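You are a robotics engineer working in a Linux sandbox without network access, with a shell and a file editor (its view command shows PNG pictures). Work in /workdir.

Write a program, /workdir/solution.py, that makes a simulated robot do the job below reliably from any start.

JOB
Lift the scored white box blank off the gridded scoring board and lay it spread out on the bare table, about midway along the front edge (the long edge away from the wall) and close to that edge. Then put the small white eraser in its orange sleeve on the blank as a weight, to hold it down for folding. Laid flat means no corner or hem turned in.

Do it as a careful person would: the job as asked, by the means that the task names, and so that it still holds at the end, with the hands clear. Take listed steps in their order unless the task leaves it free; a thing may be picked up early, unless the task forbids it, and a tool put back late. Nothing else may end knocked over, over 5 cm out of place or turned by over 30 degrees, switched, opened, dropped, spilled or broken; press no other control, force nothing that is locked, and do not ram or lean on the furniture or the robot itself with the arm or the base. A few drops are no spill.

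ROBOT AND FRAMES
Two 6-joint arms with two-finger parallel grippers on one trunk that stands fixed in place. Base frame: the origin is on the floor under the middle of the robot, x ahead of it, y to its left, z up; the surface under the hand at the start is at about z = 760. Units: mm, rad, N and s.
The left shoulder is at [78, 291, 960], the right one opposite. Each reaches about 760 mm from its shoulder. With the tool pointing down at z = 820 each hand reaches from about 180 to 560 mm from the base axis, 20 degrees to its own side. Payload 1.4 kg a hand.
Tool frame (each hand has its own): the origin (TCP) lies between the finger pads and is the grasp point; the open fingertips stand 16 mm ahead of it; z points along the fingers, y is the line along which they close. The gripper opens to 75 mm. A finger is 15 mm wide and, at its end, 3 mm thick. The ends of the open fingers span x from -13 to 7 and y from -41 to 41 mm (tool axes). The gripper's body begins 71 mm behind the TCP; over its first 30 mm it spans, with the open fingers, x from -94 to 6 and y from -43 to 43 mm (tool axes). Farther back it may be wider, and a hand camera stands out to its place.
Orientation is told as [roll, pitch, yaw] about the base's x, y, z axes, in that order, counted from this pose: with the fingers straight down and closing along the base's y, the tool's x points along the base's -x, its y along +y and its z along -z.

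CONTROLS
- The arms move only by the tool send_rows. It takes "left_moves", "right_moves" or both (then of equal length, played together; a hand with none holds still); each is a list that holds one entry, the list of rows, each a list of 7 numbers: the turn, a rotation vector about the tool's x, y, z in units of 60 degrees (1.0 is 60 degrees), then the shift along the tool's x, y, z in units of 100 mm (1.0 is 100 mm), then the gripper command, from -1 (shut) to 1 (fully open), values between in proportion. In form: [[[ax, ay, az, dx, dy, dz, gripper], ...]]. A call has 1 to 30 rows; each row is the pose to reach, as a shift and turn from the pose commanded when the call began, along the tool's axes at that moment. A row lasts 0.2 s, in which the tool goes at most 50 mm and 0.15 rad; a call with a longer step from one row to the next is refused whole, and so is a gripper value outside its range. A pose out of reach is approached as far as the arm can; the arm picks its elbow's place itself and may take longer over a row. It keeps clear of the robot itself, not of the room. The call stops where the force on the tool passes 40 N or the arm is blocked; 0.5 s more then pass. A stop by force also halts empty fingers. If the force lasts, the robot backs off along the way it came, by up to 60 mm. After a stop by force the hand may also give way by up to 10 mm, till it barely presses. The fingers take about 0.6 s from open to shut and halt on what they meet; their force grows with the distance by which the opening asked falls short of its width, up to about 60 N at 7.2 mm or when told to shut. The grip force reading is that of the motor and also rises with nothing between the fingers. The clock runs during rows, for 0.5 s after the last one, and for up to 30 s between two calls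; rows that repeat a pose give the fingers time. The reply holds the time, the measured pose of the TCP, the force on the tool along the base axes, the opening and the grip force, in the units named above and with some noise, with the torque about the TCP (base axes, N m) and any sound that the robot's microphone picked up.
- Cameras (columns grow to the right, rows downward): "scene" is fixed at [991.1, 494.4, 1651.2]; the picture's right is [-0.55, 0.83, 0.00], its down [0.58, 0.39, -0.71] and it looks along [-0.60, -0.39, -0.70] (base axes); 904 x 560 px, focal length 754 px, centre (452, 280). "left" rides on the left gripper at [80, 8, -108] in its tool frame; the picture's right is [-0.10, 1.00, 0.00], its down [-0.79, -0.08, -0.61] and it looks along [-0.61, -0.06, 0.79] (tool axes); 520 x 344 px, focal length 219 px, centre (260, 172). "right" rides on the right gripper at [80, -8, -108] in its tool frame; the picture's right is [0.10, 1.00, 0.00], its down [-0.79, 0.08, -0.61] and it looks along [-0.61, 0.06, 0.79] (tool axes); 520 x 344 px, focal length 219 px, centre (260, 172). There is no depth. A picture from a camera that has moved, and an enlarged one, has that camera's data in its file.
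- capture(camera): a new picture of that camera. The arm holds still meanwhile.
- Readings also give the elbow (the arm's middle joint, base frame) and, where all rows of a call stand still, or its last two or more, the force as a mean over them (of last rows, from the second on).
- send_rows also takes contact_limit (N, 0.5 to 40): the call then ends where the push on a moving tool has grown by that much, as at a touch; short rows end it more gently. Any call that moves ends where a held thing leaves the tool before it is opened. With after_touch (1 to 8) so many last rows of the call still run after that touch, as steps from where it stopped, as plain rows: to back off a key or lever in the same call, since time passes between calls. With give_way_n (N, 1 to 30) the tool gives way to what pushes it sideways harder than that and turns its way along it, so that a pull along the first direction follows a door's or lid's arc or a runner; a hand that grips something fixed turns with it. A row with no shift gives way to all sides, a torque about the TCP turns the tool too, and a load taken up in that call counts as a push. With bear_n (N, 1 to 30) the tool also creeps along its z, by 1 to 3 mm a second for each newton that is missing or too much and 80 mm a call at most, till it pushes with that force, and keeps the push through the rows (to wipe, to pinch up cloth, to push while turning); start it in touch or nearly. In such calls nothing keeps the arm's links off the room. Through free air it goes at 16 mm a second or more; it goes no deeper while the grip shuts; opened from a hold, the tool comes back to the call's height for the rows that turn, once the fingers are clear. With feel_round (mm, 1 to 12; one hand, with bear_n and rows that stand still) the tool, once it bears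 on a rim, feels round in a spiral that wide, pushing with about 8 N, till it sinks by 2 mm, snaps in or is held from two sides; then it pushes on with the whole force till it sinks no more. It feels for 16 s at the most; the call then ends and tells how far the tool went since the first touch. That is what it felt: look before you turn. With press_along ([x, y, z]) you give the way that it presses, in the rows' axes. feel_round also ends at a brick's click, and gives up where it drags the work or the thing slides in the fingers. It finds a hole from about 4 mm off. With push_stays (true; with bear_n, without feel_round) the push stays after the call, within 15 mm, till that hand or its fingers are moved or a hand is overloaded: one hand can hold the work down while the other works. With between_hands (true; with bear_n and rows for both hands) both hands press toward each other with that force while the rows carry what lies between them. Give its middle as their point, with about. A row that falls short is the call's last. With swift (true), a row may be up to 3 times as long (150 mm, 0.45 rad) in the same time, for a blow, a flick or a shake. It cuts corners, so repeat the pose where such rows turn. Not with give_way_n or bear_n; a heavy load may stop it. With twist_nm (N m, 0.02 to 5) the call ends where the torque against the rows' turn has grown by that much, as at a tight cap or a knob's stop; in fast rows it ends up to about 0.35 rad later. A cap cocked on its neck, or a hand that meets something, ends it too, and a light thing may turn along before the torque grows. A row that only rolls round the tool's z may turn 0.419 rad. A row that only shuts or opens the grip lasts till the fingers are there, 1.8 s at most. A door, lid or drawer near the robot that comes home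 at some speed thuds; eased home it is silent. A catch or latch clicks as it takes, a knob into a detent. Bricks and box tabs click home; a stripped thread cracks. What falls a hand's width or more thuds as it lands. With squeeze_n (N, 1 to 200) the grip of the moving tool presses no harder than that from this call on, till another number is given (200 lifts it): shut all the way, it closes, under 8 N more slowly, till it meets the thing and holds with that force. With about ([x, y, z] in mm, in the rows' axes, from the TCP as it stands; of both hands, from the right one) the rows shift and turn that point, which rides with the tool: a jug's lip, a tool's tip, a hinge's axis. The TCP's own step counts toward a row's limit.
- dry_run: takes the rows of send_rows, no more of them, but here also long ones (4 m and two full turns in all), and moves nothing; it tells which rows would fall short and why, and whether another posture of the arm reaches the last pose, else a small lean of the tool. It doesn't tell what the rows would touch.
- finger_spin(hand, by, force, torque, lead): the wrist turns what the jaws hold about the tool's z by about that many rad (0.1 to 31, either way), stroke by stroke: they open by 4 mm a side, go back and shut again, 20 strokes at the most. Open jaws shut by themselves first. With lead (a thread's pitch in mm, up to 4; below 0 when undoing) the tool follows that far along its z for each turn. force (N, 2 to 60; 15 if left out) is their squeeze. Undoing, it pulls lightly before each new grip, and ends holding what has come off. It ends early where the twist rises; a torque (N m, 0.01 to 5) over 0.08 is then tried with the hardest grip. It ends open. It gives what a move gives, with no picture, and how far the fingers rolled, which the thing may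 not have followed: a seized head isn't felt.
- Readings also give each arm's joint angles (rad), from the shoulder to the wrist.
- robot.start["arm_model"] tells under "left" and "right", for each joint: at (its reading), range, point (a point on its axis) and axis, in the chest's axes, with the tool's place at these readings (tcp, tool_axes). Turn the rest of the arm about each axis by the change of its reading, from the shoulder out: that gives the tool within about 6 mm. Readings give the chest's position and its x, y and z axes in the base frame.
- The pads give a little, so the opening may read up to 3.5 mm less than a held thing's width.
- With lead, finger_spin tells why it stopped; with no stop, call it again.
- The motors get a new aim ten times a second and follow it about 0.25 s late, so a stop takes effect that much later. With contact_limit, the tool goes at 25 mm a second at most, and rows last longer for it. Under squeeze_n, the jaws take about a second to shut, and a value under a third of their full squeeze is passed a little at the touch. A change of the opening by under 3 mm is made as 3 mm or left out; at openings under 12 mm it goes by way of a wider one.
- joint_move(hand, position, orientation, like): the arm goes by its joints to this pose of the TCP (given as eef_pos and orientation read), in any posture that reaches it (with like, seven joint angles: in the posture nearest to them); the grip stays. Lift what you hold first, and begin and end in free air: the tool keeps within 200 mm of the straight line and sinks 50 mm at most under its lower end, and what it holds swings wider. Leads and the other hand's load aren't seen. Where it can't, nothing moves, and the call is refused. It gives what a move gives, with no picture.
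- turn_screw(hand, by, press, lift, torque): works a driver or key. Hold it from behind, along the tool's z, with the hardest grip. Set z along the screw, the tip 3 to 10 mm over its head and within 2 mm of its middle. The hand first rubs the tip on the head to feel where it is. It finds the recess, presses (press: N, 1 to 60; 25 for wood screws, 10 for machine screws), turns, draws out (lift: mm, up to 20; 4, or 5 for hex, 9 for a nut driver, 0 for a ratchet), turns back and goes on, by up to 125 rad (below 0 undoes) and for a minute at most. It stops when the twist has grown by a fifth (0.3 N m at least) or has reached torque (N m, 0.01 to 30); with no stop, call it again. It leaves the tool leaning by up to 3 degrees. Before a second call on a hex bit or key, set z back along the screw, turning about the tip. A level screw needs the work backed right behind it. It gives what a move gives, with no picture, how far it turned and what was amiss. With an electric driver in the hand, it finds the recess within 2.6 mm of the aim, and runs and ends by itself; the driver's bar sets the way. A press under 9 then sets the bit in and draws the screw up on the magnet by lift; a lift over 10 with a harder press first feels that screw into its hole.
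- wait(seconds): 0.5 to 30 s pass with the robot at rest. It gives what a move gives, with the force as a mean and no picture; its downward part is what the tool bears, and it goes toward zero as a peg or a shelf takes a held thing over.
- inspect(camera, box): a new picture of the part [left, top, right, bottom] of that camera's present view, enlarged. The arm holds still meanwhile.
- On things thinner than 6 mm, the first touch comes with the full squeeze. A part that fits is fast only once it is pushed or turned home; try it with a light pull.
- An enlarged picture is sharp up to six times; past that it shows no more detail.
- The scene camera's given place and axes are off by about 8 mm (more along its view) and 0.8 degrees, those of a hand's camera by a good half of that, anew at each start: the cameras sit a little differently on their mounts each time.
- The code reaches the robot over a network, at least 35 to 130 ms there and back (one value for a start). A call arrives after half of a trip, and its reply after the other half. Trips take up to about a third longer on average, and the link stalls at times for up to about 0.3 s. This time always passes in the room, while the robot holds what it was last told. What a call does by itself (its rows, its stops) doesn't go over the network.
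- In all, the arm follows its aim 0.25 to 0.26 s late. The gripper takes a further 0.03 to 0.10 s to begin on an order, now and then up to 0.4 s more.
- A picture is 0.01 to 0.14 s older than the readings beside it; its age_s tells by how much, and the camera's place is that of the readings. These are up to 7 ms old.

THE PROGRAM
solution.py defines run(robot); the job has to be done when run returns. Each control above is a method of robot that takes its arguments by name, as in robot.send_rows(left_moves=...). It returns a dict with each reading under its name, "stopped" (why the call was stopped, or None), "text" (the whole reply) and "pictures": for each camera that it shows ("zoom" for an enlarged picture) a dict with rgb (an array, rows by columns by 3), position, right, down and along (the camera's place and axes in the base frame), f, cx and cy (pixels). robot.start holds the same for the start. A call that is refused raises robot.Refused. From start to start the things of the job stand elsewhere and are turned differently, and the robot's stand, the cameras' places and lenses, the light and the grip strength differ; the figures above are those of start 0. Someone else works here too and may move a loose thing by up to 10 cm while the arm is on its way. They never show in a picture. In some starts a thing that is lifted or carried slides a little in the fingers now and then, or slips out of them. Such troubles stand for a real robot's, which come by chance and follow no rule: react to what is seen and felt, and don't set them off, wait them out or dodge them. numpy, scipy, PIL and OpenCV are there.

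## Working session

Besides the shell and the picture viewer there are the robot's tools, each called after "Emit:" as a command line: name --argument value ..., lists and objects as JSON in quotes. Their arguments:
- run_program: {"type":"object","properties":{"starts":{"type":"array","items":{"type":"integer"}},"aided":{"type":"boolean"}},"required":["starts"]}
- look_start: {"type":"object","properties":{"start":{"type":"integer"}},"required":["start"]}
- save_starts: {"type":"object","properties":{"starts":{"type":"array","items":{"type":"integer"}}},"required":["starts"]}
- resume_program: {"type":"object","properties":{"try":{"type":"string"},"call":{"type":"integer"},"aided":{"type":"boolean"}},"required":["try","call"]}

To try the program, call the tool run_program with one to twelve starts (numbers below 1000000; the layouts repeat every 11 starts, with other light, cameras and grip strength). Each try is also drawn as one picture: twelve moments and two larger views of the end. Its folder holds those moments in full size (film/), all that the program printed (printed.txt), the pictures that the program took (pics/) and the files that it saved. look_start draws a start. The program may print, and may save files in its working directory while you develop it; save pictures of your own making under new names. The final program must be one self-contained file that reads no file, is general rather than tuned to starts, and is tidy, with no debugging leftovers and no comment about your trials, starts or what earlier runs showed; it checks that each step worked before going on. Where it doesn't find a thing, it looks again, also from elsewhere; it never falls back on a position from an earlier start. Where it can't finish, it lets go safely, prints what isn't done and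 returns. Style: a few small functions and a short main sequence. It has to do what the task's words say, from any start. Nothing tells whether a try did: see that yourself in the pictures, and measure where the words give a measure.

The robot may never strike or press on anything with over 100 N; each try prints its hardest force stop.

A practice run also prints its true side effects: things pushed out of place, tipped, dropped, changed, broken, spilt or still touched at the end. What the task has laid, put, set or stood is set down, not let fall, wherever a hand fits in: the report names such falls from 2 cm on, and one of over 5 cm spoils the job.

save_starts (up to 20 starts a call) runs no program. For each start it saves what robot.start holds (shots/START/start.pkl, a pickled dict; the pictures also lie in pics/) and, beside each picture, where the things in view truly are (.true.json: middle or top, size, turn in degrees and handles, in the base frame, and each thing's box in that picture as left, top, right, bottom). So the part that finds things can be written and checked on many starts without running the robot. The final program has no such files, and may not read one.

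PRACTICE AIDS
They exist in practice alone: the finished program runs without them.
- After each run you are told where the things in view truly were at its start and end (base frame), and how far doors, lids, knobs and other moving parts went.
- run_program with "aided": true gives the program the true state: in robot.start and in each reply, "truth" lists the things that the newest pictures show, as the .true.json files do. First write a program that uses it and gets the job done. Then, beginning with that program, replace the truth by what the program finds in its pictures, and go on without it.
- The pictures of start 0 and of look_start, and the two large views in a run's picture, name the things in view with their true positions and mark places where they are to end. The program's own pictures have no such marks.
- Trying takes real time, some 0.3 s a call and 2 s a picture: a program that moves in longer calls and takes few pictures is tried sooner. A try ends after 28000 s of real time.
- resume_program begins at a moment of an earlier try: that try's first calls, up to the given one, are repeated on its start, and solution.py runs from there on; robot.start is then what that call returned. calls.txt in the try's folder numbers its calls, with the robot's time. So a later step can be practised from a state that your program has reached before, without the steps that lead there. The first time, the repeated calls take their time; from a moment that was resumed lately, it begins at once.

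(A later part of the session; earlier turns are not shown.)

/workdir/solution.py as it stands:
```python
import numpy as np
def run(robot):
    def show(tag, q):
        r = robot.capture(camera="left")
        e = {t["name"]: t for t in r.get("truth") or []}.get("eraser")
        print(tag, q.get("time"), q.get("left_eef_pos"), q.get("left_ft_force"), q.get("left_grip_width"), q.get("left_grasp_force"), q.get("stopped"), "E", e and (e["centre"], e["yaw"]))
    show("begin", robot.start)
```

Emit:
resume_program --try "023_start209" --call 106 --aided true

```text
start 209: the program ran to its end; ended at 122 s after 1 calls; force stops 0; side effects: eraser is still touched; picture: runs/024_start209/film.png
truly, at the start (base frame, mm): white box blank middle [720.0, 32.0, 779.0], its own corners [[600.0, 64.0, 779.0], [630.0, -52.0, 779.0], [839.0, 0.0, 779.0], [810.0, 117.0, 779.0]], 100% lying open; table front strip top [355.0, 0.0, 760.0], turned -90.0 degrees; eraser middle [507.0, 287.0, 766.0], turned 5.0 degrees; swing-out ruler middle [569.0, -162.0, 773.0], turned to 0.0 degrees (shut 88.0, open 0.0); orange box blank middle [615.0, 385.0, 760.0], its own corners [[510.0, 451.0, 761.0], [504.0, 330.0, 761.0], [720.0, 319.0, 761.0], [726.0, 439.0, 761.0]], 100% lying open; clear guide rail middle [717.0, 148.0, 813.0], turned to 91.0 degrees (shut 0.0, open 92.0)
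truly, at the end (base frame, mm): white box blank middle [348.0, -14.0, 760.0], its own corners [[268.0, -109.0, 760.0], [386.0, -132.0, 760.0], [427.0, 80.0, 760.0], [309.0, 103.0, 760.0]], 100% lying open; table front strip top [355.0, 0.0, 760.0], turned -90.0 degrees; eraser middle [507.0, 286.0, 766.0], turned 3.0 degrees; orange box blank middle [615.0, 385.0, 760.0], its own corners [[510.0, 451.0, 761.0], [504.0, 330.0, 761.0], [720.0, 319.0, 761.0], [726.0, 439.0, 761.0]], 100% lying open; clear guide rail middle [717.0, 148.0, 813.0], turned to 91.0 degrees (shut 0.0, open 92.0); scored card base middle [610.0, 545.0, 760.0], its own corners [[500.0, 611.0, 761.0], [505.0, 471.0, 761.0], [720.0, 479.0, 761.0], [716.0, 618.0, 761.0]], 100% lying open; scoring board middle [716.0, 33.0, 774.0], turned -90.0 degrees; grid sheet middle [648.0, 1.0, 760.0], its own corners [[508.0, 217.0, 760.0], [508.0, -215.0, 760.0], [788.0, -215.0, 760.0], [788.0, 217.0, 760.0]], 100% lying open; pulpboard coaster middle [535.0, -440.0, 761.0], turned -88.0 degrees; yellow card strip middle [835.0, 305.0, 760.0], its own corners [[764.0, 322.0, 761.0], [767.0, 278.0, 761.0], [906.0, 287.0, 761.0], [903.0, 332.0, 761.0]], 100% lying open; glue stick middle [790.0, 470.0, 801.0], turned -70.0 degrees; glue stick cap middle [790.0, 470.0, 839.0], turned -70.0 degrees; punch lever middle [862.0, 385.0, 801.0], turned to -0.0 degrees (shut 0.0, open 8.0); note card middle [532.0, -585.0, 760.0], its own corners [[497.0, -520.0, 760.0], [490.0, -647.0, 760.0], [567.0, -651.0, 760.0], [573.0, -524.0, 760.0]], 100% lying open; circle punch middle [866.0, 385.0, 775.0], turned -90.0 degrees; rubber stamp middle [622.0, -455.0, 773.0], turned -81.0 degrees
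truly, parts that move: swing-out ruler turns from 88 (shut) to 0 (open) degrees: 0 at the start, 0 to 0 on the way, -0 at the end; clear guide rail turns from 0 (shut) to 92 (open) degrees: 91 at the start, 91 to 91 on the way, 91 at the end; scoring slider slides from 0 (shut) to 305 (open) mm: 0 at the start, 0 to 0 on the way, 0 at the end; punch lever turns from 0 (shut) to 8 (open) degrees: -0 at the start, -0 to -0 on the way, -0 at the end
begin 121.8 [507.5, 287.3, 781.1] [-1.0, 0.6, 0.2] 21.4 26.3 None E ([507.0, 286.0, 766.0], 3.0)
```

```bash
cd /workdir && cp dev/main_v5.py solution.py && cmp solution.py runs/023_start200/solution.py && echo same; grep -n -i -E 'truth|open\(|pickle|debug|trial|run [0-9]|start [0-9]' solution.py; grep -n '#' solution.py | grep -v -- '-----'
```

```text
same
136:    trials = np.radians(np.mgrid[-9:10:1.5, -9:10:1.5, -9:10:1.5].reshape(3, -1).T)
137:    trials = trials[np.linalg.norm(trials, axis=1) < np.radians(10.5)]
138:    votes = np.exp(-(misses(trials) / (0.3 + 0.02 * lengths)) ** 2) @ np.sqrt(lengths)
139:    best = min(map(polish, [likely, *trials[np.argsort(-votes)[:4]]]), key=lambda fit: fit.cost)
21:SLEEVE = 40.0       # length of the eraser's orange part
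22:RIM = 6.0           # width of the board's dark border
23:TIP = 16.0          # the fingertips stand this far ahead of the TCP
24:MARGIN = 50.0       # table left free between the front edge and the blank
25:CARD = 0.6          # the fingers stay at least this far apart on the card
26:PLAY = 7.0          # way that the arm goes before a pressed fingertip follows
27:TRAIL = 66.0        # mean radius of the blank's friction on what it lies on
28:REACH = 742.0       # level distance from the shoulder at which a fingertip can still press
29:STAND_X = 160.0     # front of the robot's own stand
30:GRIP_ALONG = 76.0   # the pinch lies this far from the blank's near corner, past its slit tab
31:GRIP_DEPTH = 24.0   # and this far in from its edge,
32:GRIP_SLANT = 32.0   # with the fingers at this angle to that edge,
33:OVERHANG = 38.0     # where the blank stands this far out over the rim
35:IN_VIEW = np.array([-70.0, 0.0, 240.0])  # a place in tool axes that the hand camera sees well
214:        fault = 1 - (4 * inside(-u, u, -v, v) - inside(-u / 2, u / 2, -v / 2, v / 2)) / 3  # the middle may be covered
325:        low[2] = 0.55  # keeps the elbow bent
463:    sideways = pointing(45, 30, 90)  # as for the pinch, so that the arm's errors are alike
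616:    tcp, axes = pose(azimuth, 22)  # flatter and higher, so that shutting does not crease the card
624:    held = blank.middle + 30 * heading(azimuth) - arm.at  # the finger has pushed it on a little
721:        eraser = look_for_eraser(arm, top, 70, 1.0, least=0.35)  # it lies in the hand's shadow
748:        arm.touch_down(push=7)  # the height is felt on the bare table, as pressing on the card would push it away
```

Emit:
run_program --starts '[3000,4101,5202,6303,7404,8505,9606,10707,11808,12909,14010]'

```text
start 3000: the program ran to its end; ended at 153 s after 132 calls; force stops 0; side effects: none; picture: runs/025_start3000/film.png
truly, at the start (base frame, mm): white box blank middle [720.0, 83.0, 779.0], its own corners [[600.0, 115.0, 779.0], [630.0, -2.0, 779.0], [839.0, 51.0, 779.0], [810.0, 168.0, 779.0]], 100% lying open; table front strip top [355.0, 50.0, 760.0], turned -90.0 degrees; eraser middle [557.0, 342.0, 766.0], turned 169.0 degrees; swing-out ruler middle [569.0, -112.0, 773.0], turned to 0.0 degrees (shut 88.0, open 0.0); grid sheet middle [648.0, 51.0, 760.0], its own corners [[508.0, 267.0, 760.0], [508.0, -165.0, 760.0], [788.0, -165.0, 760.0], [788.0, 267.0, 760.0]], 100% lying open; orange box blank middle [615.0, 435.0, 760.0], its own corners [[510.0, 501.0, 761.0], [504.0, 380.0, 761.0], [720.0, 369.0, 761.0], [726.0, 490.0, 761.0]], 100% lying open; clear guide rail middle [717.0, 199.0, 813.0], turned to 91.0 degrees (shut 0.0, open 92.0); scoring board middle [716.0, 83.0, 774.0], turned -90.0 degrees
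truly, at the end (base frame, mm): white box blank middle [352.0, 40.0, 760.0], its own corners [[271.0, -54.0, 760.0], [389.0, -78.0, 760.0], [433.0, 133.0, 760.0], [315.0, 158.0, 760.0]], 100% lying open; table front strip top [355.0, 50.0, 760.0], turned -90.0 degrees; eraser middle [352.0, 46.0, 766.0], turned 92.0 degrees; pulpboard coaster middle [535.0, -390.0, 761.0], turned -88.0 degrees; note card middle [532.0, -535.0, 760.0], its own corners [[497.0, -470.0, 760.0], [491.0, -596.0, 760.0], [567.0, -600.0, 760.0], [573.0, -474.0, 760.0]], 100% lying open; rubber stamp middle [607.0, -488.0, 773.0], turned -111.0 degrees; rubber stamp middle [622.0, -405.0, 773.0], turned -81.0 degrees; orange box blank middle [615.0, 435.0, 760.0], its own corners [[510.0, 501.0, 761.0], [504.0, 380.0, 761.0], [720.0, 369.0, 761.0], [726.0, 490.0, 761.0]], 100% lying open; cleaning cloth middle [352.0, -756.0, 762.0], its own corners [[267.0, -694.0, 761.0], [296.0, -840.0, 763.0], [437.0, -815.0, 767.0], [414.0, -671.0, 762.0]], 100% lying open; scored card base middle [610.0, 595.0, 760.0], its own corners [[500.0, 661.0, 761.0], [505.0, 521.0, 761.0], [720.0, 529.0, 761.0], [715.0, 669.0, 761.0]], 100% lying open; wooden plaque middle [532.0, -685.0, 763.0], turned -87.0 degrees; rubber stamp middle [628.0, -585.0, 773.0], turned -62.0 degrees; paper offcut middle [655.0, -271.0, 760.0], its own corners [[591.0, -266.0, 760.0], [629.0, -330.0, 760.0], [719.0, -276.0, 760.0], [681.0, -212.0, 760.0]], 100% lying open; swing-out ruler middle [569.0, -112.0, 773.0], turned to -0.0 degrees (shut 88.0, open 0.0); folded scrap paper middle [664.0, -262.0, 763.0], its own corners [[604.0, -239.0, 760.0], [656.0, -325.0, 760.0], [656.0, -324.0, 761.0], [605.0, -239.0, 761.0]], 51%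 lying open; folded paper slip middle [667.0, -251.0, 769.0], its own corners [[624.0, -231.0, 762.0], [659.0, -298.0, 762.0], [661.0, -297.0, 763.0], [626.0, -231.0, 763.0]], 52% lying open
truly, parts that move: swing-out ruler turns from 88 (shut) to 0 (open) degrees: 0 at the start, 0 to 0 on the way, -0 at the end; clear guide rail turns from 0 (shut) to 92 (open) degrees: 91 at the start, 91 to 91 on the way, 91 at the end; scoring slider slides from 0 (shut) to 305 (open) mm: 0 at the start, 0 to 0 on the way, 0 at the end; scoring button slides from 0 (shut) to 2 (open) mm: -0 at the start, -0 to -0 on the way, -0 at the end; orange ink pad lid turns from 0 (shut) to 150 (open) degrees: -0 at the start, -0 to -0 on the way, -0 at the end; punch lever turns from 0 (shut) to 8 (open) degrees: -0 at the start, -0 to -0 on the way, -0 at the end
Done: the blank lies at the front edge with the eraser on it.

start 4101: the program ran to its end; ended at 154 s after 131 calls; force stops 0; side effects: none; picture: runs/025_start4101/film.png
truly, at the start (base frame, mm): white box blank middle [670.0, 32.0, 779.0], its own corners [[550.0, 64.0, 779.0], [580.0, -52.0, 779.0], [789.0, 0.0, 779.0], [760.0, 117.0, 779.0]], 100% lying open; table front strip top [305.0, 0.0, 760.0], turned -90.0 degrees; eraser middle [517.0, 282.0, 766.0], turned -162.0 degrees; swing-out ruler middle [519.0, -162.0, 773.0], turned to 0.0 degrees (shut 88.0, open 0.0); orange box blank middle [565.0, 385.0, 760.0], its own corners [[460.0, 451.0, 761.0], [454.0, 330.0, 761.0], [670.0, 319.0, 761.0], [676.0, 439.0, 761.0]], 100% lying open; clear guide rail middle [667.0, 148.0, 813.0], turned to 91.0 degrees (shut 0.0, open 92.0); grid sheet middle [598.0, 1.0, 760.0], its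 own corners [[458.0, 217.0, 760.0], [458.0, -215.0, 760.0], [738.0, -215.0, 760.0], [738.0, 217.0, 760.0]], 100% lying open; scoring board middle [666.0, 33.0, 774.0], turned -90.0 degrees; scored card base middle [560.0, 545.0, 760.0], its own corners [[450.0, 611.0, 761.0], [455.0, 471.0, 761.0], [670.0, 479.0, 761.0], [666.0, 618.0, 761.0]], 100% lying open
truly, at the end (base frame, mm): white box blank middle [281.0, -14.0, 760.0], its own corners [[216.0, -119.0, 760.0], [337.0, -125.0, 760.0], [347.0, 91.0, 760.0], [226.0, 97.0, 760.0]], 100% lying open; table front strip top [305.0, 0.0, 760.0], turned -90.0 degrees; eraser middle [290.0, -3.0, 766.0], turned 89.0 degrees; pulpboard coaster middle [485.0, -440.0, 761.0], turned -88.0 degrees; note card middle [482.0, -585.0, 760.0], its own corners [[447.0, -520.0, 760.0], [440.0, -647.0, 760.0], [517.0, -651.0, 760.0], [523.0, -524.0, 760.0]], 100% lying open; orange box blank middle [565.0, 385.0, 760.0], its own corners [[460.0, 451.0, 761.0], [454.0, 330.0, 761.0], [670.0, 319.0, 761.0], [676.0, 439.0, 761.0]], 100% lying open; rubber stamp middle [572.0, -455.0, 773.0], turned -81.0 degrees; rubber stamp middle [557.0, -538.0, 773.0], turned -111.0 degrees; scored card base middle [560.0, 545.0, 760.0], its own corners [[450.0, 611.0, 761.0], [455.0, 471.0, 761.0], [670.0, 479.0, 761.0], [666.0, 618.0, 761.0]], 100% lying open; paper offcut middle [605.0, -321.0, 760.0], its own corners [[541.0, -316.0, 760.0], [579.0, -380.0, 760.0], [669.0, -326.0, 760.0], [631.0, -262.0, 760.0]], 100% lying open; swing-out ruler middle [519.0, -162.0, 773.0], turned to -0.0 degrees (shut 88.0, open 0.0); folded scrap paper middle [613.0, -312.0, 763.0], its own corners [[554.0, -289.0, 760.0], [606.0, -375.0, 760.0],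 [606.0, -374.0, 761.0], [555.0, -289.0, 761.0]], 51% lying open; folded paper slip middle [617.0, -301.0, 769.0], its own corners [[574.0, -282.0, 762.0], [609.0, -348.0, 762.0], [611.0, -347.0, 763.0], [576.0, -281.0, 763.0]], 52% lying open; bone folder middle [350.0, 742.0, 763.0], turned -90.0 degrees; rubber stamp middle [578.0, -635.0, 773.0], turned -62.0 degrees; orange ink pad lid middle [658.0, -480.0, 776.0], turned to -0.0 degrees (shut 0.0, open 150.0)
truly, parts that move: swing-out ruler turns from 88 (shut) to 0 (open) degrees: 0 at the start, 0 to 0 on the way, -0 at the end; clear guide rail turns from 0 (shut) to 92 (open) degrees: 91 at the start, 91 to 91 on the way, 91 at the end; scoring slider slides from 0 (shut) to 305 (open) mm: 0 at the start, 0 to 0 on the way, 0 at the end; scoring button slides from 0 (shut) to 2 (open) mm: -0 at the start, -0 to -0 on the way, -0 at the end; orange ink pad lid turns from 0 (shut) to 150 (open) degrees: -0 at the start, -0 to -0 on the way, -0 at the end; punch lever turns from 0 (shut) to 8 (open) degrees: -0 at the start, -0 to -0 on the way, -0 at the end
Done: the blank lies at the front edge with the eraser on it.

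start 5202: the program ran to its end; ended at 152 s after 132 calls; force stops 0; side effects: none; picture: runs/025_start5202/film.png
truly, at the start (base frame, mm): white box blank middle [670.0, 32.0, 779.0], its own corners [[550.0, 64.0, 779.0], [580.0, -52.0, 779.0], [789.0, 0.0, 779.0], [760.0, 117.0, 779.0]], 100% lying open; table front strip top [305.0, 0.0, 760.0], turned -90.0 degrees; eraser middle [505.0, 262.0, 766.0], turned -21.0 degrees; swing-out ruler middle [519.0, -162.0, 773.0], turned to 0.0 degrees (shut 88.0, open 0.0); orange box blank middle [565.0, 385.0, 760.0], its own corners [[460.0, 451.0, 761.0], [454.0, 330.0, 761.0], [670.0, 319.0, 761.0], [676.0, 439.0, 761.0]], 100% lying open; clear guide rail middle [667.0, 148.0, 813.0], turned to 91.0 degrees (shut 0.0, open 92.0); grid sheet middle [598.0, 1.0, 760.0], its own corners [[458.0, 217.0, 760.0], [458.0, -215.0, 760.0], [738.0, -215.0, 760.0], [738.0, 217.0, 760.0]], 100% lying open; scoring board middle [666.0, 33.0, 774.0], turned -90.0 degrees
truly, at the end (base frame, mm): white box blank middle [281.0, -15.0, 760.0], its own corners [[202.0, -110.0, 760.0], [321.0, -132.0, 760.0], [359.0, 81.0, 760.0], [240.0, 102.0, 760.0]], 100% lying open; table front strip top [305.0, 0.0, 760.0], turned -90.0 degrees; eraser middle [300.0, -4.0, 766.0], turned -91.0 degrees; pulpboard coaster middle [485.0, -440.0, 761.0], turned -88.0 degrees; note card middle [482.0, -585.0, 760.0], its own corners [[447.0, -520.0, 760.0], [440.0, -647.0, 760.0], [517.0, -651.0, 760.0], [523.0, -524.0, 760.0]], 100% lying open; orange box blank middle [565.0, 385.0, 760.0], its own corners [[460.0, 451.0, 761.0], [454.0, 330.0, 761.0], [670.0, 319.0, 761.0], [676.0, 439.0, 761.0]], 100%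 lying open; rubber stamp middle [572.0, -455.0, 773.0], turned -81.0 degrees; rubber stamp middle [557.0, -538.0, 773.0], turned -111.0 degrees; scored card base middle [560.0, 545.0, 760.0], its own corners [[450.0, 611.0, 761.0], [455.0, 471.0, 761.0], [670.0, 479.0, 761.0], [666.0, 618.0, 761.0]], 100% lying open; paper offcut middle [605.0, -321.0, 760.0], its own corners [[541.0, -316.0, 760.0], [579.0, -380.0, 760.0], [669.0, -326.0, 760.0], [631.0, -262.0, 760.0]], 100% lying open; swing-out ruler middle [519.0, -162.0, 773.0], turned to 0.0 degrees (shut 88.0, open 0.0); folded scrap paper middle [613.0, -312.0, 763.0], its own corners [[554.0, -289.0, 760.0], [606.0, -375.0, 760.0], [606.0, -374.0, 761.0], [555.0, -289.0, 761.0]], 51% lying open; folded paper slip middle [617.0, -301.0, 769.0], its own corners [[574.0, -282.0, 762.0], [609.0, -348.0, 762.0], [611.0, -347.0, 763.0], [576.0, -281.0, 763.0]], 52% lying open; bone folder middle [350.0, 742.0, 763.0], turned -90.0 degrees; rubber stamp middle [578.0, -635.0, 773.0], turned -62.0 degrees; orange ink pad lid middle [658.0, -480.0, 776.0], turned to -0.0 degrees (shut 0.0, open 150.0)
truly, parts that move: swing-out ruler turns from 88 (shut) to 0 (open) degrees: 0 at the start, 0 to 0 on the way, 0 at the end; clear guide rail turns from 0 (shut) to 92 (open) degrees: 91 at the start, 91 to 91 on the way, 91 at the end; scoring slider slides from 0 (shut) to 305 (open) mm: 0 at the start, 0 to 0 on the way, 0 at the end; scoring button slides from 0 (shut) to 2 (open) mm: -0 at the start, -0 to -0 on the way, -0 at the end; orange ink pad lid turns from 0 (shut) to 150 (open) degrees: -0 at the start, -0 to -0 on the way, -0 at the end; punch ram slides from 0 (shut) to 11 (open) mm: -0 at the start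, -0 to -0 on the way, -0 at the end; punch lever turns from 0 (shut) to 8 (open) degrees: -0 at the start, -0 to -0 on the way, -0 at the end
Done: the blank lies at the front edge with the eraser on it.

start 6303: the program ran to its end; ended at 158 s after 130 calls; force stops 0; side effects: none; picture: runs/025_start6303/film.png
truly, at the start (base frame, mm): white box blank middle [720.0, 32.0, 779.0], its own corners [[600.0, 64.0, 779.0], [630.0, -52.0, 779.0], [839.0, 0.0, 779.0], [810.0, 117.0, 779.0]], 100% lying open; table front strip top [355.0, 0.0, 760.0], turned -90.0 degrees; eraser middle [507.0, 287.0, 766.0], turned 5.0 degrees; swing-out ruler middle [569.0, -162.0, 773.0], turned to 0.0 degrees (shut 88.0, open 0.0); orange box blank middle [615.0, 385.0, 760.0], its own corners [[510.0, 451.0, 761.0], [504.0, 330.0, 761.0], [720.0, 319.0, 761.0], [726.0, 439.0, 761.0]], 100% lying open; clear guide rail middle [717.0, 148.0, 813.0], turned to 91.0 degrees (shut 0.0, open 92.0); grid sheet middle [648.0, 1.0, 760.0], its own corners [[508.0, 217.0, 760.0], [508.0, -215.0, 760.0], [788.0, -215.0, 760.0], [788.0, 217.0, 760.0]], 100% lying open; scoring board middle [716.0, 33.0, 774.0], turned -90.0 degrees
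truly, at the end (base frame, mm): white box blank middle [354.0, -5.0, 760.0], its own corners [[265.0, -91.0, 760.0], [381.0, -125.0, 760.0], [442.0, 82.0, 760.0], [327.0, 116.0, 760.0]], 100% lying open; table front strip top [355.0, 0.0, 760.0], turned -90.0 degrees; eraser middle [358.0, -5.0, 766.0], turned -92.0 degrees; pulpboard coaster middle [535.0, -440.0, 761.0], turned -88.0 degrees; note card middle [532.0, -585.0, 760.0], its own corners [[497.0, -520.0, 760.0], [490.0, -647.0, 760.0], [567.0, -651.0, 760.0], [573.0, -524.0, 760.0]], 100% lying open; orange box blank middle [615.0, 385.0, 760.0], its own corners [[510.0, 451.0, 761.0], [504.0, 330.0, 761.0], [720.0, 319.0, 761.0], [726.0, 439.0, 761.0]], 100% lying open; rubber stamp middle [622.0, -455.0, 773.0], turned -81.0 degrees; rubber stamp middle [607.0, -538.0, 773.0], turned -111.0 degrees; scored card base middle [610.0, 545.0, 760.0], its own corners [[500.0, 611.0, 761.0], [505.0, 471.0, 761.0], [720.0, 479.0, 761.0], [716.0, 618.0, 761.0]], 100% lying open; swing-out ruler middle [569.0, -162.0, 773.0], turned to -0.0 degrees (shut 88.0, open 0.0); bone folder middle [400.0, 741.0, 763.0], turned -90.0 degrees; paper offcut middle [655.0, -321.0, 760.0], its own corners [[591.0, -316.0, 760.0], [629.0, -380.0, 760.0], [719.0, -326.0, 760.0], [681.0, -262.0, 760.0]], 100% lying open; folded scrap paper middle [663.0, -312.0, 763.0], its own corners [[604.0, -289.0, 760.0], [656.0, -375.0, 760.0], [656.0, -374.0, 761.0], [605.0, -289.0, 761.0]], 51% lying open; folded paper slip middle [667.0, -301.0, 769.0], its own corners [[624.0, -282.0, 762.0], [659.0, -348.0, 762.0], [661.0, -347.0, 763.0], [626.0, -281.0, 763.0]], 52% lying open
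truly, parts that move: swing-out ruler turns from 88 (shut) to 0 (open) degrees: 0 at the start, 0 to 0 on the way, -0 at the end; clear guide rail turns from 0 (shut) to 92 (open) degrees: 91 at the start, 91 to 91 on the way, 91 at the end; scoring slider slides from 0 (shut) to 305 (open) mm: 0 at the start, 0 to 0 on the way, 0 at the end; scoring button slides from 0 (shut) to 2 (open) mm: -0 at the start, -0 to -0 on the way, -0 at the end; punch ram slides from 0 (shut) to 11 (open) mm: -0 at the start, -0 to -0 on the way, -0 at the end; punch lever turns from 0 (shut) to 8 (open) degrees: -0 at the start, -0 to -0 on the way, -0 at the end
Done: the blank lies at the front edge with the eraser on it.

start 7404: the program ran to its end; ended at 153 s after 132 calls; force stops 0; side effects: none; picture: runs/025_start7404/film.png
truly, at the start (base frame, mm): white box blank middle [720.0, 32.0, 779.0], its own corners [[600.0, 64.0, 779.0], [630.0, -52.0, 779.0], [839.0, 0.0, 779.0], [810.0, 117.0, 779.0]], 100% lying open; table front strip top [355.0, 0.0, 760.0], turned -90.0 degrees; eraser middle [500.0, 288.0, 766.0], turned -35.0 degrees; swing-out ruler middle [569.0, -162.0, 773.0], turned to 0.0 degrees (shut 88.0, open 0.0); grid sheet middle [648.0, 1.0, 760.0], its own corners [[508.0, 217.0, 760.0], [508.0, -215.0, 760.0], [788.0, -215.0, 760.0], [788.0, 217.0, 760.0]], 100% lying open; orange box blank middle [615.0, 385.0, 760.0], its own corners [[510.0, 451.0, 761.0], [504.0, 330.0, 761.0], [720.0, 319.0, 761.0], [726.0, 439.0, 761.0]], 100% lying open
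truly, at the end (base frame, mm): white box blank middle [349.0, -4.0, 760.0], its own corners [[273.0, -102.0, 760.0], [393.0, -120.0, 760.0], [424.0, 94.0, 760.0], [304.0, 111.0, 760.0]], 100% lying open; table front strip top [355.0, 0.0, 760.0], turned -90.0 degrees; eraser middle [358.0, 17.0, 766.0], turned -90.0 degrees; pulpboard coaster middle [535.0, -440.0, 761.0], turned -88.0 degrees; note card middle [532.0, -585.0, 760.0], its own corners [[497.0, -520.0, 760.0], [490.0, -647.0, 760.0], [567.0, -651.0, 760.0], [573.0, -524.0, 760.0]], 100% lying open; orange box blank middle [615.0, 385.0, 760.0], its own corners [[510.0, 451.0, 761.0], [504.0, 330.0, 761.0], [720.0, 319.0, 761.0], [726.0, 439.0, 761.0]], 100% lying open; rubber stamp middle [622.0, -455.0, 773.0], turned -81.0 degrees; rubber stamp middle [607.0, -538.0, 773.0], turned -111.0 degrees; scored card base middle [610.0, 545.0, 760.0], its own corners [[500.0, 611.0, 761.0], [505.0, 471.0, 761.0], [720.0, 479.0, 761.0], [716.0, 618.0, 761.0]], 100% lying open; swing-out ruler middle [569.0, -162.0, 773.0], turned to -0.0 degrees (shut 88.0, open 0.0); paper offcut middle [655.0, -321.0, 760.0], its own corners [[591.0, -316.0, 760.0], [629.0, -380.0, 760.0], [719.0, -326.0, 760.0], [681.0, -262.0, 760.0]], 100% lying open; bone folder middle [400.0, 741.0, 763.0], turned -90.0 degrees; folded scrap paper middle [663.0, -312.0, 763.0], its own corners [[604.0, -289.0, 760.0], [656.0, -375.0, 760.0], [656.0, -374.0, 761.0], [605.0, -289.0, 761.0]], 51% lying open; folded paper slip middle [667.0, -301.0, 769.0], its own corners [[624.0, -282.0, 762.0], [659.0, -348.0, 762.0], [661.0, -347.0, 763.0], [626.0, -281.0, 763.0]], 52% lying open
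truly, parts that move: swing-out ruler turns from 88 (shut) to 0 (open) degrees: 0 at the start, 0 to 0 on the way, -0 at the end; clear guide rail turns from 0 (shut) to 92 (open) degrees: 91 at the start, 91 to 91 on the way, 91 at the end; scoring slider slides from 0 (shut) to 305 (open) mm: 0 at the start, 0 to 0 on the way, 0 at the end; scoring button slides from 0 (shut) to 2 (open) mm: -0 at the start, -0 to -0 on the way, -0 at the end; punch ram slides from 0 (shut) to 11 (open) mm: -0 at the start, -0 to -0 on the way, -0 at the end; punch lever turns from 0 (shut) to 8 (open) degrees: -0 at the start, -0 to -0 on the way, -0 at the end
Done: the blank lies at the front edge with the eraser on it.

start 8505: the program ran to its end; ended at 162 s after 130 calls; force stops 0; side effects: none; picture: runs/025_start8505/film.png
truly, at the start (base frame, mm): white box blank middle [620.0, 32.0, 779.0], its own corners [[500.0, 64.0, 779.0], [530.0, -52.0, 779.0], [739.0, 0.0, 779.0], [710.0, 117.0, 779.0]], 100% lying open; table front strip top [255.0, 0.0, 760.0], turned -90.0 degrees; eraser middle [385.0, 333.0, 766.0], turned 98.0 degrees; swing-out ruler middle [469.0, -162.0, 773.0], turned to 0.0 degrees (shut 88.0, open 0.0); grid sheet middle [548.0, 1.0, 760.0], its own corners [[408.0, 217.0, 760.0], [408.0, -215.0, 760.0], [688.0, -215.0, 760.0], [688.0, 217.0, 760.0]], 100% lying open; orange box blank middle [515.0, 385.0, 760.0], its own corners [[410.0, 451.0, 761.0], [404.0, 330.0, 761.0], [620.0, 319.0, 761.0], [626.0, 439.0, 761.0]], 100% lying open; clear guide rail middle [617.0, 148.0, 813.0], turned to 91.0 degrees (shut 0.0, open 92.0); scoring board middle [616.0, 33.0, 774.0], turned -90.0 degrees; scored card base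 middle [510.0, 545.0, 760.0], its own corners [[400.0, 611.0, 761.0], [405.0, 471.0, 761.0], [620.0, 479.0, 761.0], [616.0, 618.0, 761.0]], 100% lying open
truly, at the end (base frame, mm): white box blank middle [250.0, 1.0, 760.0], its own corners [[169.0, -93.0, 760.0], [288.0, -117.0, 760.0], [331.0, 95.0, 760.0], [212.0, 119.0, 760.0]], 100% lying open; table front strip top [255.0, 0.0, 760.0], turned -90.0 degrees; eraser middle [257.0, -6.0, 766.0], turned -89.0 degrees; pulpboard coaster middle [435.0, -440.0, 761.0], turned -88.0 degrees; rubber stamp middle [522.0, -455.0, 773.0], turned -81.0 degrees; orange box blank middle [515.0, 385.0, 760.0], its own corners [[410.0, 451.0, 761.0], [404.0, 330.0, 761.0], [620.0, 319.0, 761.0], [626.0, 439.0, 761.0]], 100% lying open; note card middle [432.0, -585.0, 760.0], its own corners [[397.0, -520.0, 760.0], [390.0, -647.0, 760.0], [467.0, -651.0, 760.0], [473.0, -524.0, 760.0]], 100% lying open; rubber stamp middle [507.0, -538.0, 773.0], turned -111.0 degrees; scored card base middle [510.0, 545.0, 760.0], its own corners [[400.0, 611.0, 761.0], [405.0, 471.0, 761.0], [620.0, 479.0, 761.0], [616.0, 618.0, 761.0]], 100% lying open; paper offcut middle [555.0, -321.0, 760.0], its own corners [[491.0, -316.0, 760.0], [529.0, -380.0, 760.0], [619.0, -326.0, 760.0], [581.0, -262.0, 760.0]], 100% lying open; folded scrap paper middle [563.0, -312.0, 763.0], its own corners [[504.0, -289.0, 760.0], [556.0, -375.0, 760.0], [556.0, -374.0, 761.0], [505.0, -289.0, 761.0]], 51% lying open; folded paper slip middle [567.0, -301.0, 769.0], its own corners [[524.0, -282.0, 762.0], [559.0, -348.0, 762.0], [561.0, -347.0, 763.0], [526.0, -281.0, 763.0]], 52% lying open; swing-out ruler middle [469.0, -162.0, 773.0], turned to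 -0.0 degrees (shut 88.0, open 0.0); orange ink pad lid middle [608.0, -480.0, 776.0], turned to -0.0 degrees (shut 0.0, open 150.0); orange ink pad middle [610.0, -480.0, 767.0], turned -90.0 degrees; rubber stamp middle [528.0, -635.0, 773.0], turned -62.0 degrees
truly, parts that move: swing-out ruler turns from 88 (shut) to 0 (open) degrees: 0 at the start, 0 to 0 on the way, -0 at the end; clear guide rail turns from 0 (shut) to 92 (open) degrees: 91 at the start, 91 to 91 on the way, 91 at the end; black ink pad lid turns from 0 (shut) to 150 (open) degrees: -0 at the start, -0 to -0 on the way, -0 at the end; orange ink pad lid turns from 0 (shut) to 150 (open) degrees: -0 at the start, -0 to -0 on the way, -0 at the end; scoring slider slides from 0 (shut) to 305 (open) mm: 0 at the start, 0 to 0 on the way, 0 at the end; scoring button slides from 0 (shut) to 2 (open) mm: -0 at the start, -0 to -0 on the way, -0 at the end
Done: the blank lies at the front edge with the eraser on it.

start 9606: the program ran to its end; ended at 155 s after 130 calls; force stops 0; side effects: none; picture: runs/025_start9606/film.png
truly, at the start (base frame, mm): white box blank middle [670.0, 32.0, 779.0], its own corners [[550.0, 64.0, 779.0], [580.0, -52.0, 779.0], [789.0, 0.0, 779.0], [760.0, 117.0, 779.0]], 100% lying open; table front strip top [305.0, 0.0, 760.0], turned -90.0 degrees; eraser middle [499.0, 259.0, 766.0], turned -134.0 degrees; swing-out ruler middle [519.0, -162.0, 773.0], turned to 0.0 degrees (shut 88.0, open 0.0); grid sheet middle [598.0, 1.0, 760.0], its own corners [[458.0, 217.0, 760.0], [458.0, -215.0, 760.0], [738.0, -215.0, 760.0], [738.0, 217.0, 760.0]], 100% lying open; clear guide rail middle [667.0, 148.0, 813.0], turned to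 91.0 degrees (shut 0.0, open 92.0); orange box blank middle [565.0, 385.0, 760.0], its own corners [[460.0, 451.0, 761.0], [454.0, 330.0, 761.0], [670.0, 319.0, 761.0], [676.0, 439.0, 761.0]], 100% lying open
truly, at the end (base frame, mm): white box blank middle [297.0, -3.0, 760.0], its own corners [[212.0, -92.0, 760.0], [329.0, -122.0, 760.0], [383.0, 87.0, 760.0], [266.0, 117.0, 760.0]], 100% lying open; table front strip top [305.0, 0.0, 760.0], turned -90.0 degrees; eraser middle [303.0, -13.0, 766.0], turned 90.0 degrees; pulpboard coaster middle [485.0, -440.0, 761.0], turned -88.0 degrees; note card middle [482.0, -585.0, 760.0], its own corners [[447.0, -520.0, 760.0], [440.0, -647.0, 760.0], [517.0, -651.0, 760.0], [523.0, -524.0, 760.0]], 100% lying open; orange box blank middle [565.0, 385.0, 760.0], its own corners [[460.0, 451.0, 761.0], [454.0, 330.0, 761.0], [670.0, 319.0, 761.0], [676.0, 439.0, 761.0]], 100% lying open; rubber stamp middle [572.0, -455.0, 773.0], turned -81.0 degrees; rubber stamp middle [557.0, -538.0, 773.0], turned -111.0 degrees; scored card base middle [560.0, 545.0, 760.0], its own corners [[450.0, 611.0, 761.0], [455.0, 471.0, 761.0], [670.0, 479.0, 761.0], [666.0, 618.0, 761.0]], 100% lying open; paper offcut middle [605.0, -321.0, 760.0], its own corners [[541.0, -316.0, 760.0], [579.0, -380.0, 760.0], [669.0, -326.0, 760.0], [631.0, -262.0, 760.0]], 100% lying open; swing-out ruler middle [519.0, -162.0, 773.0], turned to -0.0 degrees (shut 88.0, open 0.0); folded scrap paper middle [613.0, -312.0, 763.0], its own corners [[554.0, -289.0, 760.0], [606.0, -375.0, 760.0], [606.0, -374.0, 761.0], [555.0, -289.0, 761.0]], 51% lying open; folded paper slip middle [617.0, -301.0, 769.0], its own corners [[574.0, -282.0, 762.0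], [609.0, -348.0, 762.0], [611.0, -347.0, 763.0], [576.0, -281.0, 763.0]], 52% lying open; rubber stamp middle [578.0, -635.0, 773.0], turned -62.0 degrees; orange ink pad lid middle [658.0, -480.0, 776.0], turned to -0.0 degrees (shut 0.0, open 150.0); orange ink pad middle [660.0, -480.0, 767.0], turned -90.0 degrees
truly, parts that move: swing-out ruler turns from 88 (shut) to 0 (open) degrees: 0 at the start, 0 to 0 on the way, -0 at the end; clear guide rail turns from 0 (shut) to 92 (open) degrees: 91 at the start, 91 to 91 on the way, 91 at the end; scoring slider slides from 0 (shut) to 305 (open) mm: 0 at the start, 0 to 0 on the way, 0 at the end; scoring button slides from 0 (shut) to 2 (open) mm: -0 at the start, -0 to -0 on the way, -0 at the end; orange ink pad lid turns from 0 (shut) to 150 (open) degrees: -0 at the start, -0 to -0 on the way, -0 at the end; punch lever turns from 0 (shut) to 8 (open) degrees: -0 at the start, -0 to -0 on the way, -0 at the end
Done: the blank lies at the front edge with the eraser on it.

start 10707: the program ran to its end; ended at 161 s after 134 calls; force stops 0; side effects: none; picture: runs/025_start10707/film.png
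truly, at the start (base frame, mm): white box blank middle [670.0, 32.0, 779.0], its own corners [[550.0, 64.0, 779.0], [580.0, -52.0, 779.0], [789.0, 0.0, 779.0], [760.0, 117.0, 779.0]], 100% lying open; table front strip top [305.0, 0.0, 760.0], turned -90.0 degrees; eraser middle [522.0, 287.0, 766.0], turned -174.0 degrees; swing-out ruler middle [519.0, -162.0, 773.0], turned to 0.0 degrees (shut 88.0, open 0.0); grid sheet middle [598.0, 1.0, 760.0], its own corners [[458.0, 217.0, 760.0], [458.0, -215.0, 760.0], [738.0, -215.0, 760.0], [738.0, 217.0, 760.0]], 100% lying open; clear guide rail middle [667.0, 148.0, 813.0], turned to 91.0 degrees (shut 0.0, open 92.0); orange box blank middle [565.0, 385.0, 760.0], its own corners [[460.0, 451.0, 761.0], [454.0, 330.0, 761.0], [670.0, 319.0, 761.0], [676.0, 439.0, 761.0]], 100% lying open
truly, at the end (base frame, mm): white box blank middle [282.0, 3.0, 760.0], its own corners [[207.0, -95.0, 760.0], [326.0, -112.0, 760.0], [357.0, 102.0, 760.0], [237.0, 119.0, 760.0]], 100% lying open; table front strip top [305.0, 0.0, 760.0], turned -90.0 degrees; eraser middle [301.0, 11.0, 766.0], turned 89.0 degrees; pulpboard coaster middle [485.0, -440.0, 761.0], turned -88.0 degrees; note card middle [482.0, -585.0, 760.0], its own corners [[447.0, -520.0, 760.0], [440.0, -647.0, 760.0], [517.0, -651.0, 760.0], [523.0, -524.0, 760.0]], 100% lying open; rubber stamp middle [572.0, -455.0, 773.0], turned -81.0 degrees; orange box blank middle [565.0, 385.0, 760.0], its own corners [[460.0, 451.0, 761.0], [454.0, 330.0, 761.0], [670.0, 319.0, 761.0], [676.0, 439.0, 761.0]], 100% lying open; rubber stamp middle [557.0, -538.0, 773.0], turned -111.0 degrees; scored card base middle [560.0, 545.0, 760.0], its own corners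 [[450.0, 611.0, 761.0], [455.0, 471.0, 761.0], [670.0, 479.0, 761.0], [666.0, 618.0, 761.0]], 100% lying open; paper offcut middle [605.0, -321.0, 760.0], its own corners [[541.0, -316.0, 760.0], [579.0, -380.0, 760.0], [669.0, -326.0, 760.0], [631.0, -262.0, 760.0]], 100% lying open; swing-out ruler middle [519.0, -162.0, 773.0], turned to -0.0 degrees (shut 88.0, open 0.0); folded scrap paper middle [613.0, -312.0, 763.0], its own corners [[554.0, -289.0, 760.0], [606.0, -375.0, 760.0], [606.0, -374.0, 761.0], [555.0, -289.0, 761.0]], 51% lying open; folded paper slip middle [617.0, -301.0, 769.0], its own corners [[574.0, -282.0, 762.0], [609.0, -348.0, 762.0], [611.0, -347.0, 763.0], [576.0, -281.0, 763.0]], 52% lying open; rubber stamp middle [578.0, -635.0, 773.0], turned -62.0 degrees; orange ink pad lid middle [658.0, -480.0, 776.0], turned to -0.0 degrees (shut 0.0, open 150.0); orange ink pad middle [660.0, -480.0, 767.0], turned -90.0 degrees
truly, parts that move: swing-out ruler turns from 88 (shut) to 0 (open) degrees: 0 at the start, 0 to 0 on the way, -0 at the end; clear guide rail turns from 0 (shut) to 92 (open) degrees: 91 at the start, 91 to 91 on the way, 91 at the end; scoring slider slides from 0 (shut) to 305 (open) mm: 0 at the start, 0 to 0 on the way, 0 at the end; scoring button slides from 0 (shut) to 2 (open) mm: -0 at the start, -0 to -0 on the way, -0 at the end; orange ink pad lid turns from 0 (shut) to 150 (open) degrees: -0 at the start, -0 to -0 on the way, -0 at the end; punch lever turns from 0 (shut) to 8 (open) degrees: -0 at the start, -0 to -0 on the way, -0 at the end
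Done: the blank lies at the front edge with the eraser on it.

start 11808: the program ran to its end; ended at 155 s after 135 calls; force stops 0; side effects: none; picture: runs/025_start11808/film.png
truly, at the start (base frame, mm): white box blank middle [670.0, 32.0, 779.0], its own corners [[550.0, 64.0, 779.0], [580.0, -52.0, 779.0], [789.0, 0.0, 779.0], [760.0, 117.0, 779.0]], 100% lying open; table front strip top [305.0, 0.0, 760.0], turned -90.0 degrees; eraser middle [469.0, 290.0, 766.0], turned -2.0 degrees; swing-out ruler middle [519.0, -162.0, 773.0], turned to 0.0 degrees (shut 88.0, open 0.0); grid sheet middle [598.0, 1.0, 760.0], its own corners [[458.0, 217.0, 760.0], [458.0, -215.0, 760.0], [738.0, -215.0, 760.0], [738.0, 217.0, 760.0]], 100% lying open; orange box blank middle [565.0, 385.0, 760.0], its own corners [[460.0, 451.0, 761.0], [454.0, 330.0, 761.0], [670.0, 319.0, 761.0], [676.0, 439.0, 761.0]], 100% lying open; clear guide rail middle [667.0, 148.0, 813.0], turned to 91.0 degrees (shut 0.0, open 92.0)
truly, at the end (base frame, mm): white box blank middle [287.0, -20.0, 760.0], its own corners [[210.0, -117.0, 760.0], [330.0, -136.0, 760.0], [363.0, 77.0, 760.0], [244.0, 96.0, 760.0]], 100% lying open; table front strip top [305.0, 0.0, 760.0], turned -90.0 degrees; eraser middle [294.0, -27.0, 766.0], turned -91.0 degrees; pulpboard coaster middle [485.0, -440.0, 761.0], turned -88.0 degrees; note card middle [482.0, -585.0, 760.0], its own corners [[447.0, -520.0, 760.0], [440.0, -647.0, 760.0], [517.0, -651.0, 760.0], [523.0, -524.0, 760.0]], 100% lying open; orange box blank middle [565.0, 385.0, 760.0], its own corners [[460.0, 451.0, 761.0], [454.0, 330.0, 761.0], [670.0, 319.0, 761.0], [676.0, 439.0, 761.0]], 100%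 lying open; rubber stamp middle [572.0, -455.0, 773.0], turned -81.0 degrees; rubber stamp middle [557.0, -538.0, 773.0], turned -111.0 degrees; scored card base middle [560.0, 545.0, 760.0], its own corners [[450.0, 611.0, 761.0], [455.0, 471.0, 761.0], [670.0, 479.0, 761.0], [666.0, 618.0, 761.0]], 100% lying open; paper offcut middle [605.0, -321.0, 760.0], its own corners [[541.0, -316.0, 760.0], [579.0, -380.0, 760.0], [669.0, -326.0, 760.0], [631.0, -262.0, 760.0]], 100% lying open; swing-out ruler middle [519.0, -162.0, 773.0], turned to -0.0 degrees (shut 88.0, open 0.0); folded scrap paper middle [613.0, -312.0, 763.0], its own corners [[554.0, -289.0, 760.0], [606.0, -375.0, 760.0], [606.0, -374.0, 761.0], [555.0, -289.0, 761.0]], 51% lying open; folded paper slip middle [617.0, -301.0, 769.0], its own corners [[574.0, -282.0, 762.0], [609.0, -348.0, 762.0], [611.0, -347.0, 763.0], [576.0, -281.0, 763.0]], 52% lying open; rubber stamp middle [578.0, -635.0, 773.0], turned -62.0 degrees; orange ink pad lid middle [658.0, -480.0, 776.0], turned to -0.0 degrees (shut 0.0, open 150.0); orange ink pad middle [660.0, -480.0, 767.0], turned -90.0 degrees
truly, parts that move: swing-out ruler turns from 88 (shut) to 0 (open) degrees: 0 at the start, 0 to 0 on the way, -0 at the end; clear guide rail turns from 0 (shut) to 92 (open) degrees: 91 at the start, 91 to 91 on the way, 91 at the end; scoring slider slides from 0 (shut) to 305 (open) mm: 0 at the start, 0 to 0 on the way, 0 at the end; scoring button slides from 0 (shut) to 2 (open) mm: -0 at the start, -0 to -0 on the way, -0 at the end; orange ink pad lid turns from 0 (shut) to 150 (open) degrees: -0 at the start, -0 to -0 on the way, -0 at the end; punch lever turns from 0 (shut) to 8 (open) degrees: -0 at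 the start, -0 to -0 on the way, -0 at the end
Done: the blank lies at the front edge with the eraser on it.

start 12909: the program ran to its end; ended at 159 s after 135 calls; force stops 0; side effects: none; picture: runs/025_start12909/film.png
truly, at the start (base frame, mm): white box blank middle [670.0, 83.0, 779.0], its own corners [[550.0, 115.0, 779.0], [580.0, -2.0, 779.0], [789.0, 51.0, 779.0], [760.0, 168.0, 779.0]], 100% lying open; table front strip top [305.0, 50.0, 760.0], turned -90.0 degrees; eraser middle [445.0, 313.0, 766.0], turned 37.0 degrees; swing-out ruler middle [519.0, -112.0, 773.0], turned to 0.0 degrees (shut 88.0, open 0.0); orange box blank middle [565.0, 435.0, 760.0], its own corners [[460.0, 501.0, 761.0], [454.0, 380.0, 761.0], [670.0, 369.0, 761.0], [676.0, 490.0, 761.0]], 100% lying open; clear guide rail middle [667.0, 199.0, 813.0], turned to 91.0 degrees (shut 0.0, open 92.0); grid sheet middle [598.0, 51.0, 760.0], its own corners [[458.0, 267.0, 760.0], [458.0, -165.0, 760.0], [738.0, -165.0, 760.0], [738.0, 267.0, 760.0]], 100% lying open; scoring board middle [666.0, 83.0, 774.0], turned -90.0 degrees; pulpboard coaster middle [485.0, -390.0, 761.0], turned -88.0 degrees; folded paper slip middle [617.0, -251.0, 769.0], its own corners [[574.0, -231.0, 762.0], [609.0, -298.0, 762.0], [611.0, -297.0, 763.0], [576.0, -231.0, 763.0]], 52% lying open
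truly, at the end (base frame, mm): white box blank middle [279.0, 45.0, 760.0], its own corners [[204.0, -53.0, 760.0], [324.0, -70.0, 760.0], [353.0, 144.0, 760.0], [233.0, 160.0, 760.0]], 100% lying open; table front strip top [305.0, 50.0, 760.0], turned -90.0 degrees; eraser middle [296.0, 47.0, 766.0], turned -90.0 degrees; pulpboard coaster middle [485.0, -390.0, 761.0], turned -88.0 degrees; note card middle [482.0, -535.0, 760.0], its own corners [[447.0, -470.0, 760.0], [441.0, -596.0, 760.0], [517.0, -600.0, 760.0], [523.0, -474.0, 760.0]], 100% lying open; rubber stamp middle [557.0, -488.0, 773.0], turned -111.0 degrees; rubber stamp middle [572.0, -405.0, 773.0], turned -81.0 degrees; orange box blank middle [565.0, 435.0, 760.0], its own corners [[460.0, 501.0, 761.0], [454.0, 380.0, 761.0], [670.0, 369.0, 761.0], [676.0, 490.0, 761.0]], 100% lying open; scored card base middle [560.0, 595.0, 760.0], its own corners [[450.0, 661.0, 761.0], [455.0, 521.0, 761.0], [670.0, 529.0, 761.0], [665.0, 669.0, 761.0]], 100% lying open; paper offcut middle [605.0, -271.0, 760.0], its own corners [[541.0, -266.0, 760.0], [579.0, -330.0, 760.0], [669.0, -276.0, 760.0], [631.0, -212.0, 760.0]], 100% lying open; wooden plaque middle [482.0, -685.0, 763.0], turned -87.0 degrees; folded scrap paper middle [614.0, -262.0, 763.0], its own corners [[554.0, -239.0, 760.0], [606.0, -325.0, 760.0], [606.0, -324.0, 761.0], [555.0, -239.0, 761.0]], 51% lying open; folded paper slip middle [617.0, -251.0, 769.0], its own corners [[574.0, -231.0, 762.0], [609.0, -298.0, 762.0], [611.0, -297.0, 763.0], [576.0, -231.0, 763.0]], 52% lying open; orange ink pad lid middle [658.0, -430.0, 776.0], turned to -0.0 degrees (shut 0.0, open 150.0); swing-out ruler middle [519.0, -112.0, 773.0],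 turned to -0.0 degrees (shut 88.0, open 0.0); cleaning cloth middle [302.0, -756.0, 762.0], its own corners [[217.0, -694.0, 761.0], [246.0, -840.0, 763.0], [387.0, -815.0, 767.0], [364.0, -671.0, 762.0]], 100% lying open
truly, parts that move: swing-out ruler turns from 88 (shut) to 0 (open) degrees: 0 at the start, 0 to 0 on the way, -0 at the end; clear guide rail turns from 0 (shut) to 92 (open) degrees: 91 at the start, 91 to 91 on the way, 91 at the end; scoring slider slides from 0 (shut) to 305 (open) mm: 0 at the start, 0 to 0 on the way, 0 at the end; scoring button slides from 0 (shut) to 2 (open) mm: -0 at the start, -0 to -0 on the way, -0 at the end; punch lever turns from 0 (shut) to 8 (open) degrees: -0 at the start, -0 to -0 on the way, -0 at the end; orange ink pad lid turns from 0 (shut) to 150 (open) degrees: -0 at the start, -0 to -0 on the way, -0 at the end
Done: the blank lies at the front edge with the eraser on it.

start 14010: the program ran to its end; ended at 168 s after 141 calls; force stops 0; side effects: none; picture: runs/025_start14010/film.png
truly, at the start (base frame, mm): white box blank middle [670.0, 32.0, 779.0], its own corners [[550.0, 64.0, 779.0], [580.0, -52.0, 779.0], [789.0, 0.0, 779.0], [760.0, 117.0, 779.0]], 100% lying open; table front strip top [305.0, 0.0, 760.0], turned -90.0 degrees; eraser middle [630.0, 246.0, 766.0], turned -32.0 degrees; swing-out ruler middle [519.0, -162.0, 773.0], turned to 0.0 degrees (shut 88.0, open 0.0); grid sheet middle [598.0, 1.0, 760.0], its own corners [[458.0, 217.0, 760.0], [458.0, -215.0, 760.0], [738.0, -215.0, 760.0], [738.0, 217.0, 760.0]], 100% lying open; orange box blank middle [565.0, 385.0, 760.0], its own corners [[460.0, 451.0, 761.0], [454.0, 330.0, 761.0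], [670.0, 319.0, 761.0], [676.0, 439.0, 761.0]], 100% lying open; folded paper slip middle [617.0, -301.0, 769.0], its own corners [[574.0, -282.0, 762.0], [609.0, -348.0, 762.0], [611.0, -347.0, 763.0], [576.0, -281.0, 763.0]], 52% lying open; clear guide rail middle [667.0, 148.0, 813.0], turned to 91.0 degrees (shut 0.0, open 92.0); paper offcut middle [605.0, -321.0, 760.0], its own corners [[541.0, -316.0, 760.0], [579.0, -380.0, 760.0], [669.0, -326.0, 760.0], [631.0, -262.0, 760.0]], 100% lying open; folded scrap paper middle [613.0, -312.0, 763.0], its own corners [[554.0, -289.0, 760.0], [606.0, -375.0, 760.0], [606.0, -374.0, 761.0], [555.0, -289.0, 761.0]], 51% lying open; pulpboard coaster middle [485.0, -440.0, 761.0], turned -88.0 degrees; scoring board middle [666.0, 33.0, 774.0], turned -90.0 degrees
truly, at the end (base frame, mm): white box blank middle [304.0, -30.0, 760.0], its own corners [[222.0, -123.0, 760.0], [340.0, -148.0, 760.0], [385.0, 63.0, 760.0], [267.0, 88.0, 760.0]], 100% lying open; table front strip top [305.0, 0.0, 760.0], turned -90.0 degrees; eraser middle [284.0, -40.0, 766.0], turned -88.0 degrees; pulpboard coaster middle [485.0, -440.0, 761.0], turned -88.0 degrees; note card middle [482.0, -585.0, 760.0], its own corners [[447.0, -520.0, 760.0], [440.0, -647.0, 760.0], [517.0, -651.0, 760.0], [523.0, -524.0, 760.0]], 100% lying open; orange box blank middle [565.0, 385.0, 760.0], its own corners [[460.0, 451.0, 761.0], [454.0, 330.0, 761.0], [670.0, 319.0, 761.0], [676.0, 439.0, 761.0]], 100% lying open; rubber stamp middle [572.0, -455.0, 773.0], turned -81.0 degrees; rubber stamp middle [557.0, -538.0, 773.0], turned -111.0 degrees; scored card base middle [560.0, 545.0, 760.0], its own corners [[450.0, 611.0, 761.0], [455.0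, 471.0, 761.0], [670.0, 479.0, 761.0], [666.0, 618.0, 761.0]], 100% lying open; swing-out ruler middle [519.0, -162.0, 773.0], turned to -0.0 degrees (shut 88.0, open 0.0); paper offcut middle [605.0, -321.0, 760.0], its own corners [[541.0, -316.0, 760.0], [579.0, -380.0, 760.0], [669.0, -326.0, 760.0], [631.0, -262.0, 760.0]], 100% lying open; folded scrap paper middle [613.0, -312.0, 763.0], its own corners [[554.0, -289.0, 760.0], [606.0, -375.0, 760.0], [606.0, -374.0, 761.0], [555.0, -289.0, 761.0]], 51% lying open; folded paper slip middle [617.0, -301.0, 769.0], its own corners [[574.0, -282.0, 762.0], [609.0, -348.0, 762.0], [611.0, -347.0, 763.0], [576.0, -281.0, 763.0]], 52% lying open; bone folder middle [350.0, 742.0, 763.0], turned -90.0 degrees; rubber stamp middle [578.0, -635.0, 773.0], turned -62.0 degrees; orange ink pad lid middle [658.0, -480.0, 776.0], turned to -0.0 degrees (shut 0.0, open 150.0)
truly, parts that move: swing-out ruler turns from 88 (shut) to 0 (open) degrees: 0 at the start, 0 to 0 on the way, -0 at the end; clear guide rail turns from 0 (shut) to 92 (open) degrees: 91 at the start, 91 to 91 on the way, 91 at the end; scoring slider slides from 0 (shut) to 305 (open) mm: 0 at the start, 0 to 0 on the way, 0 at the end; scoring button slides from 0 (shut) to 2 (open) mm: -0 at the start, -0 to -0 on the way, -0 at the end; punch lever turns from 0 (shut) to 8 (open) degrees: -0 at the start, -0 to -0 on the way, -0 at the end; punch ram slides from 0 (shut) to 11 (open) mm: -0 at the start, -0 to -0 on the way, -0 at the end; orange ink pad lid turns from 0 (shut) to 150 (open) degrees: -0 at the start, -0 to -0 on the way, -0 at the end
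Done: the blank lies at the front edge with the eraser on it.
```

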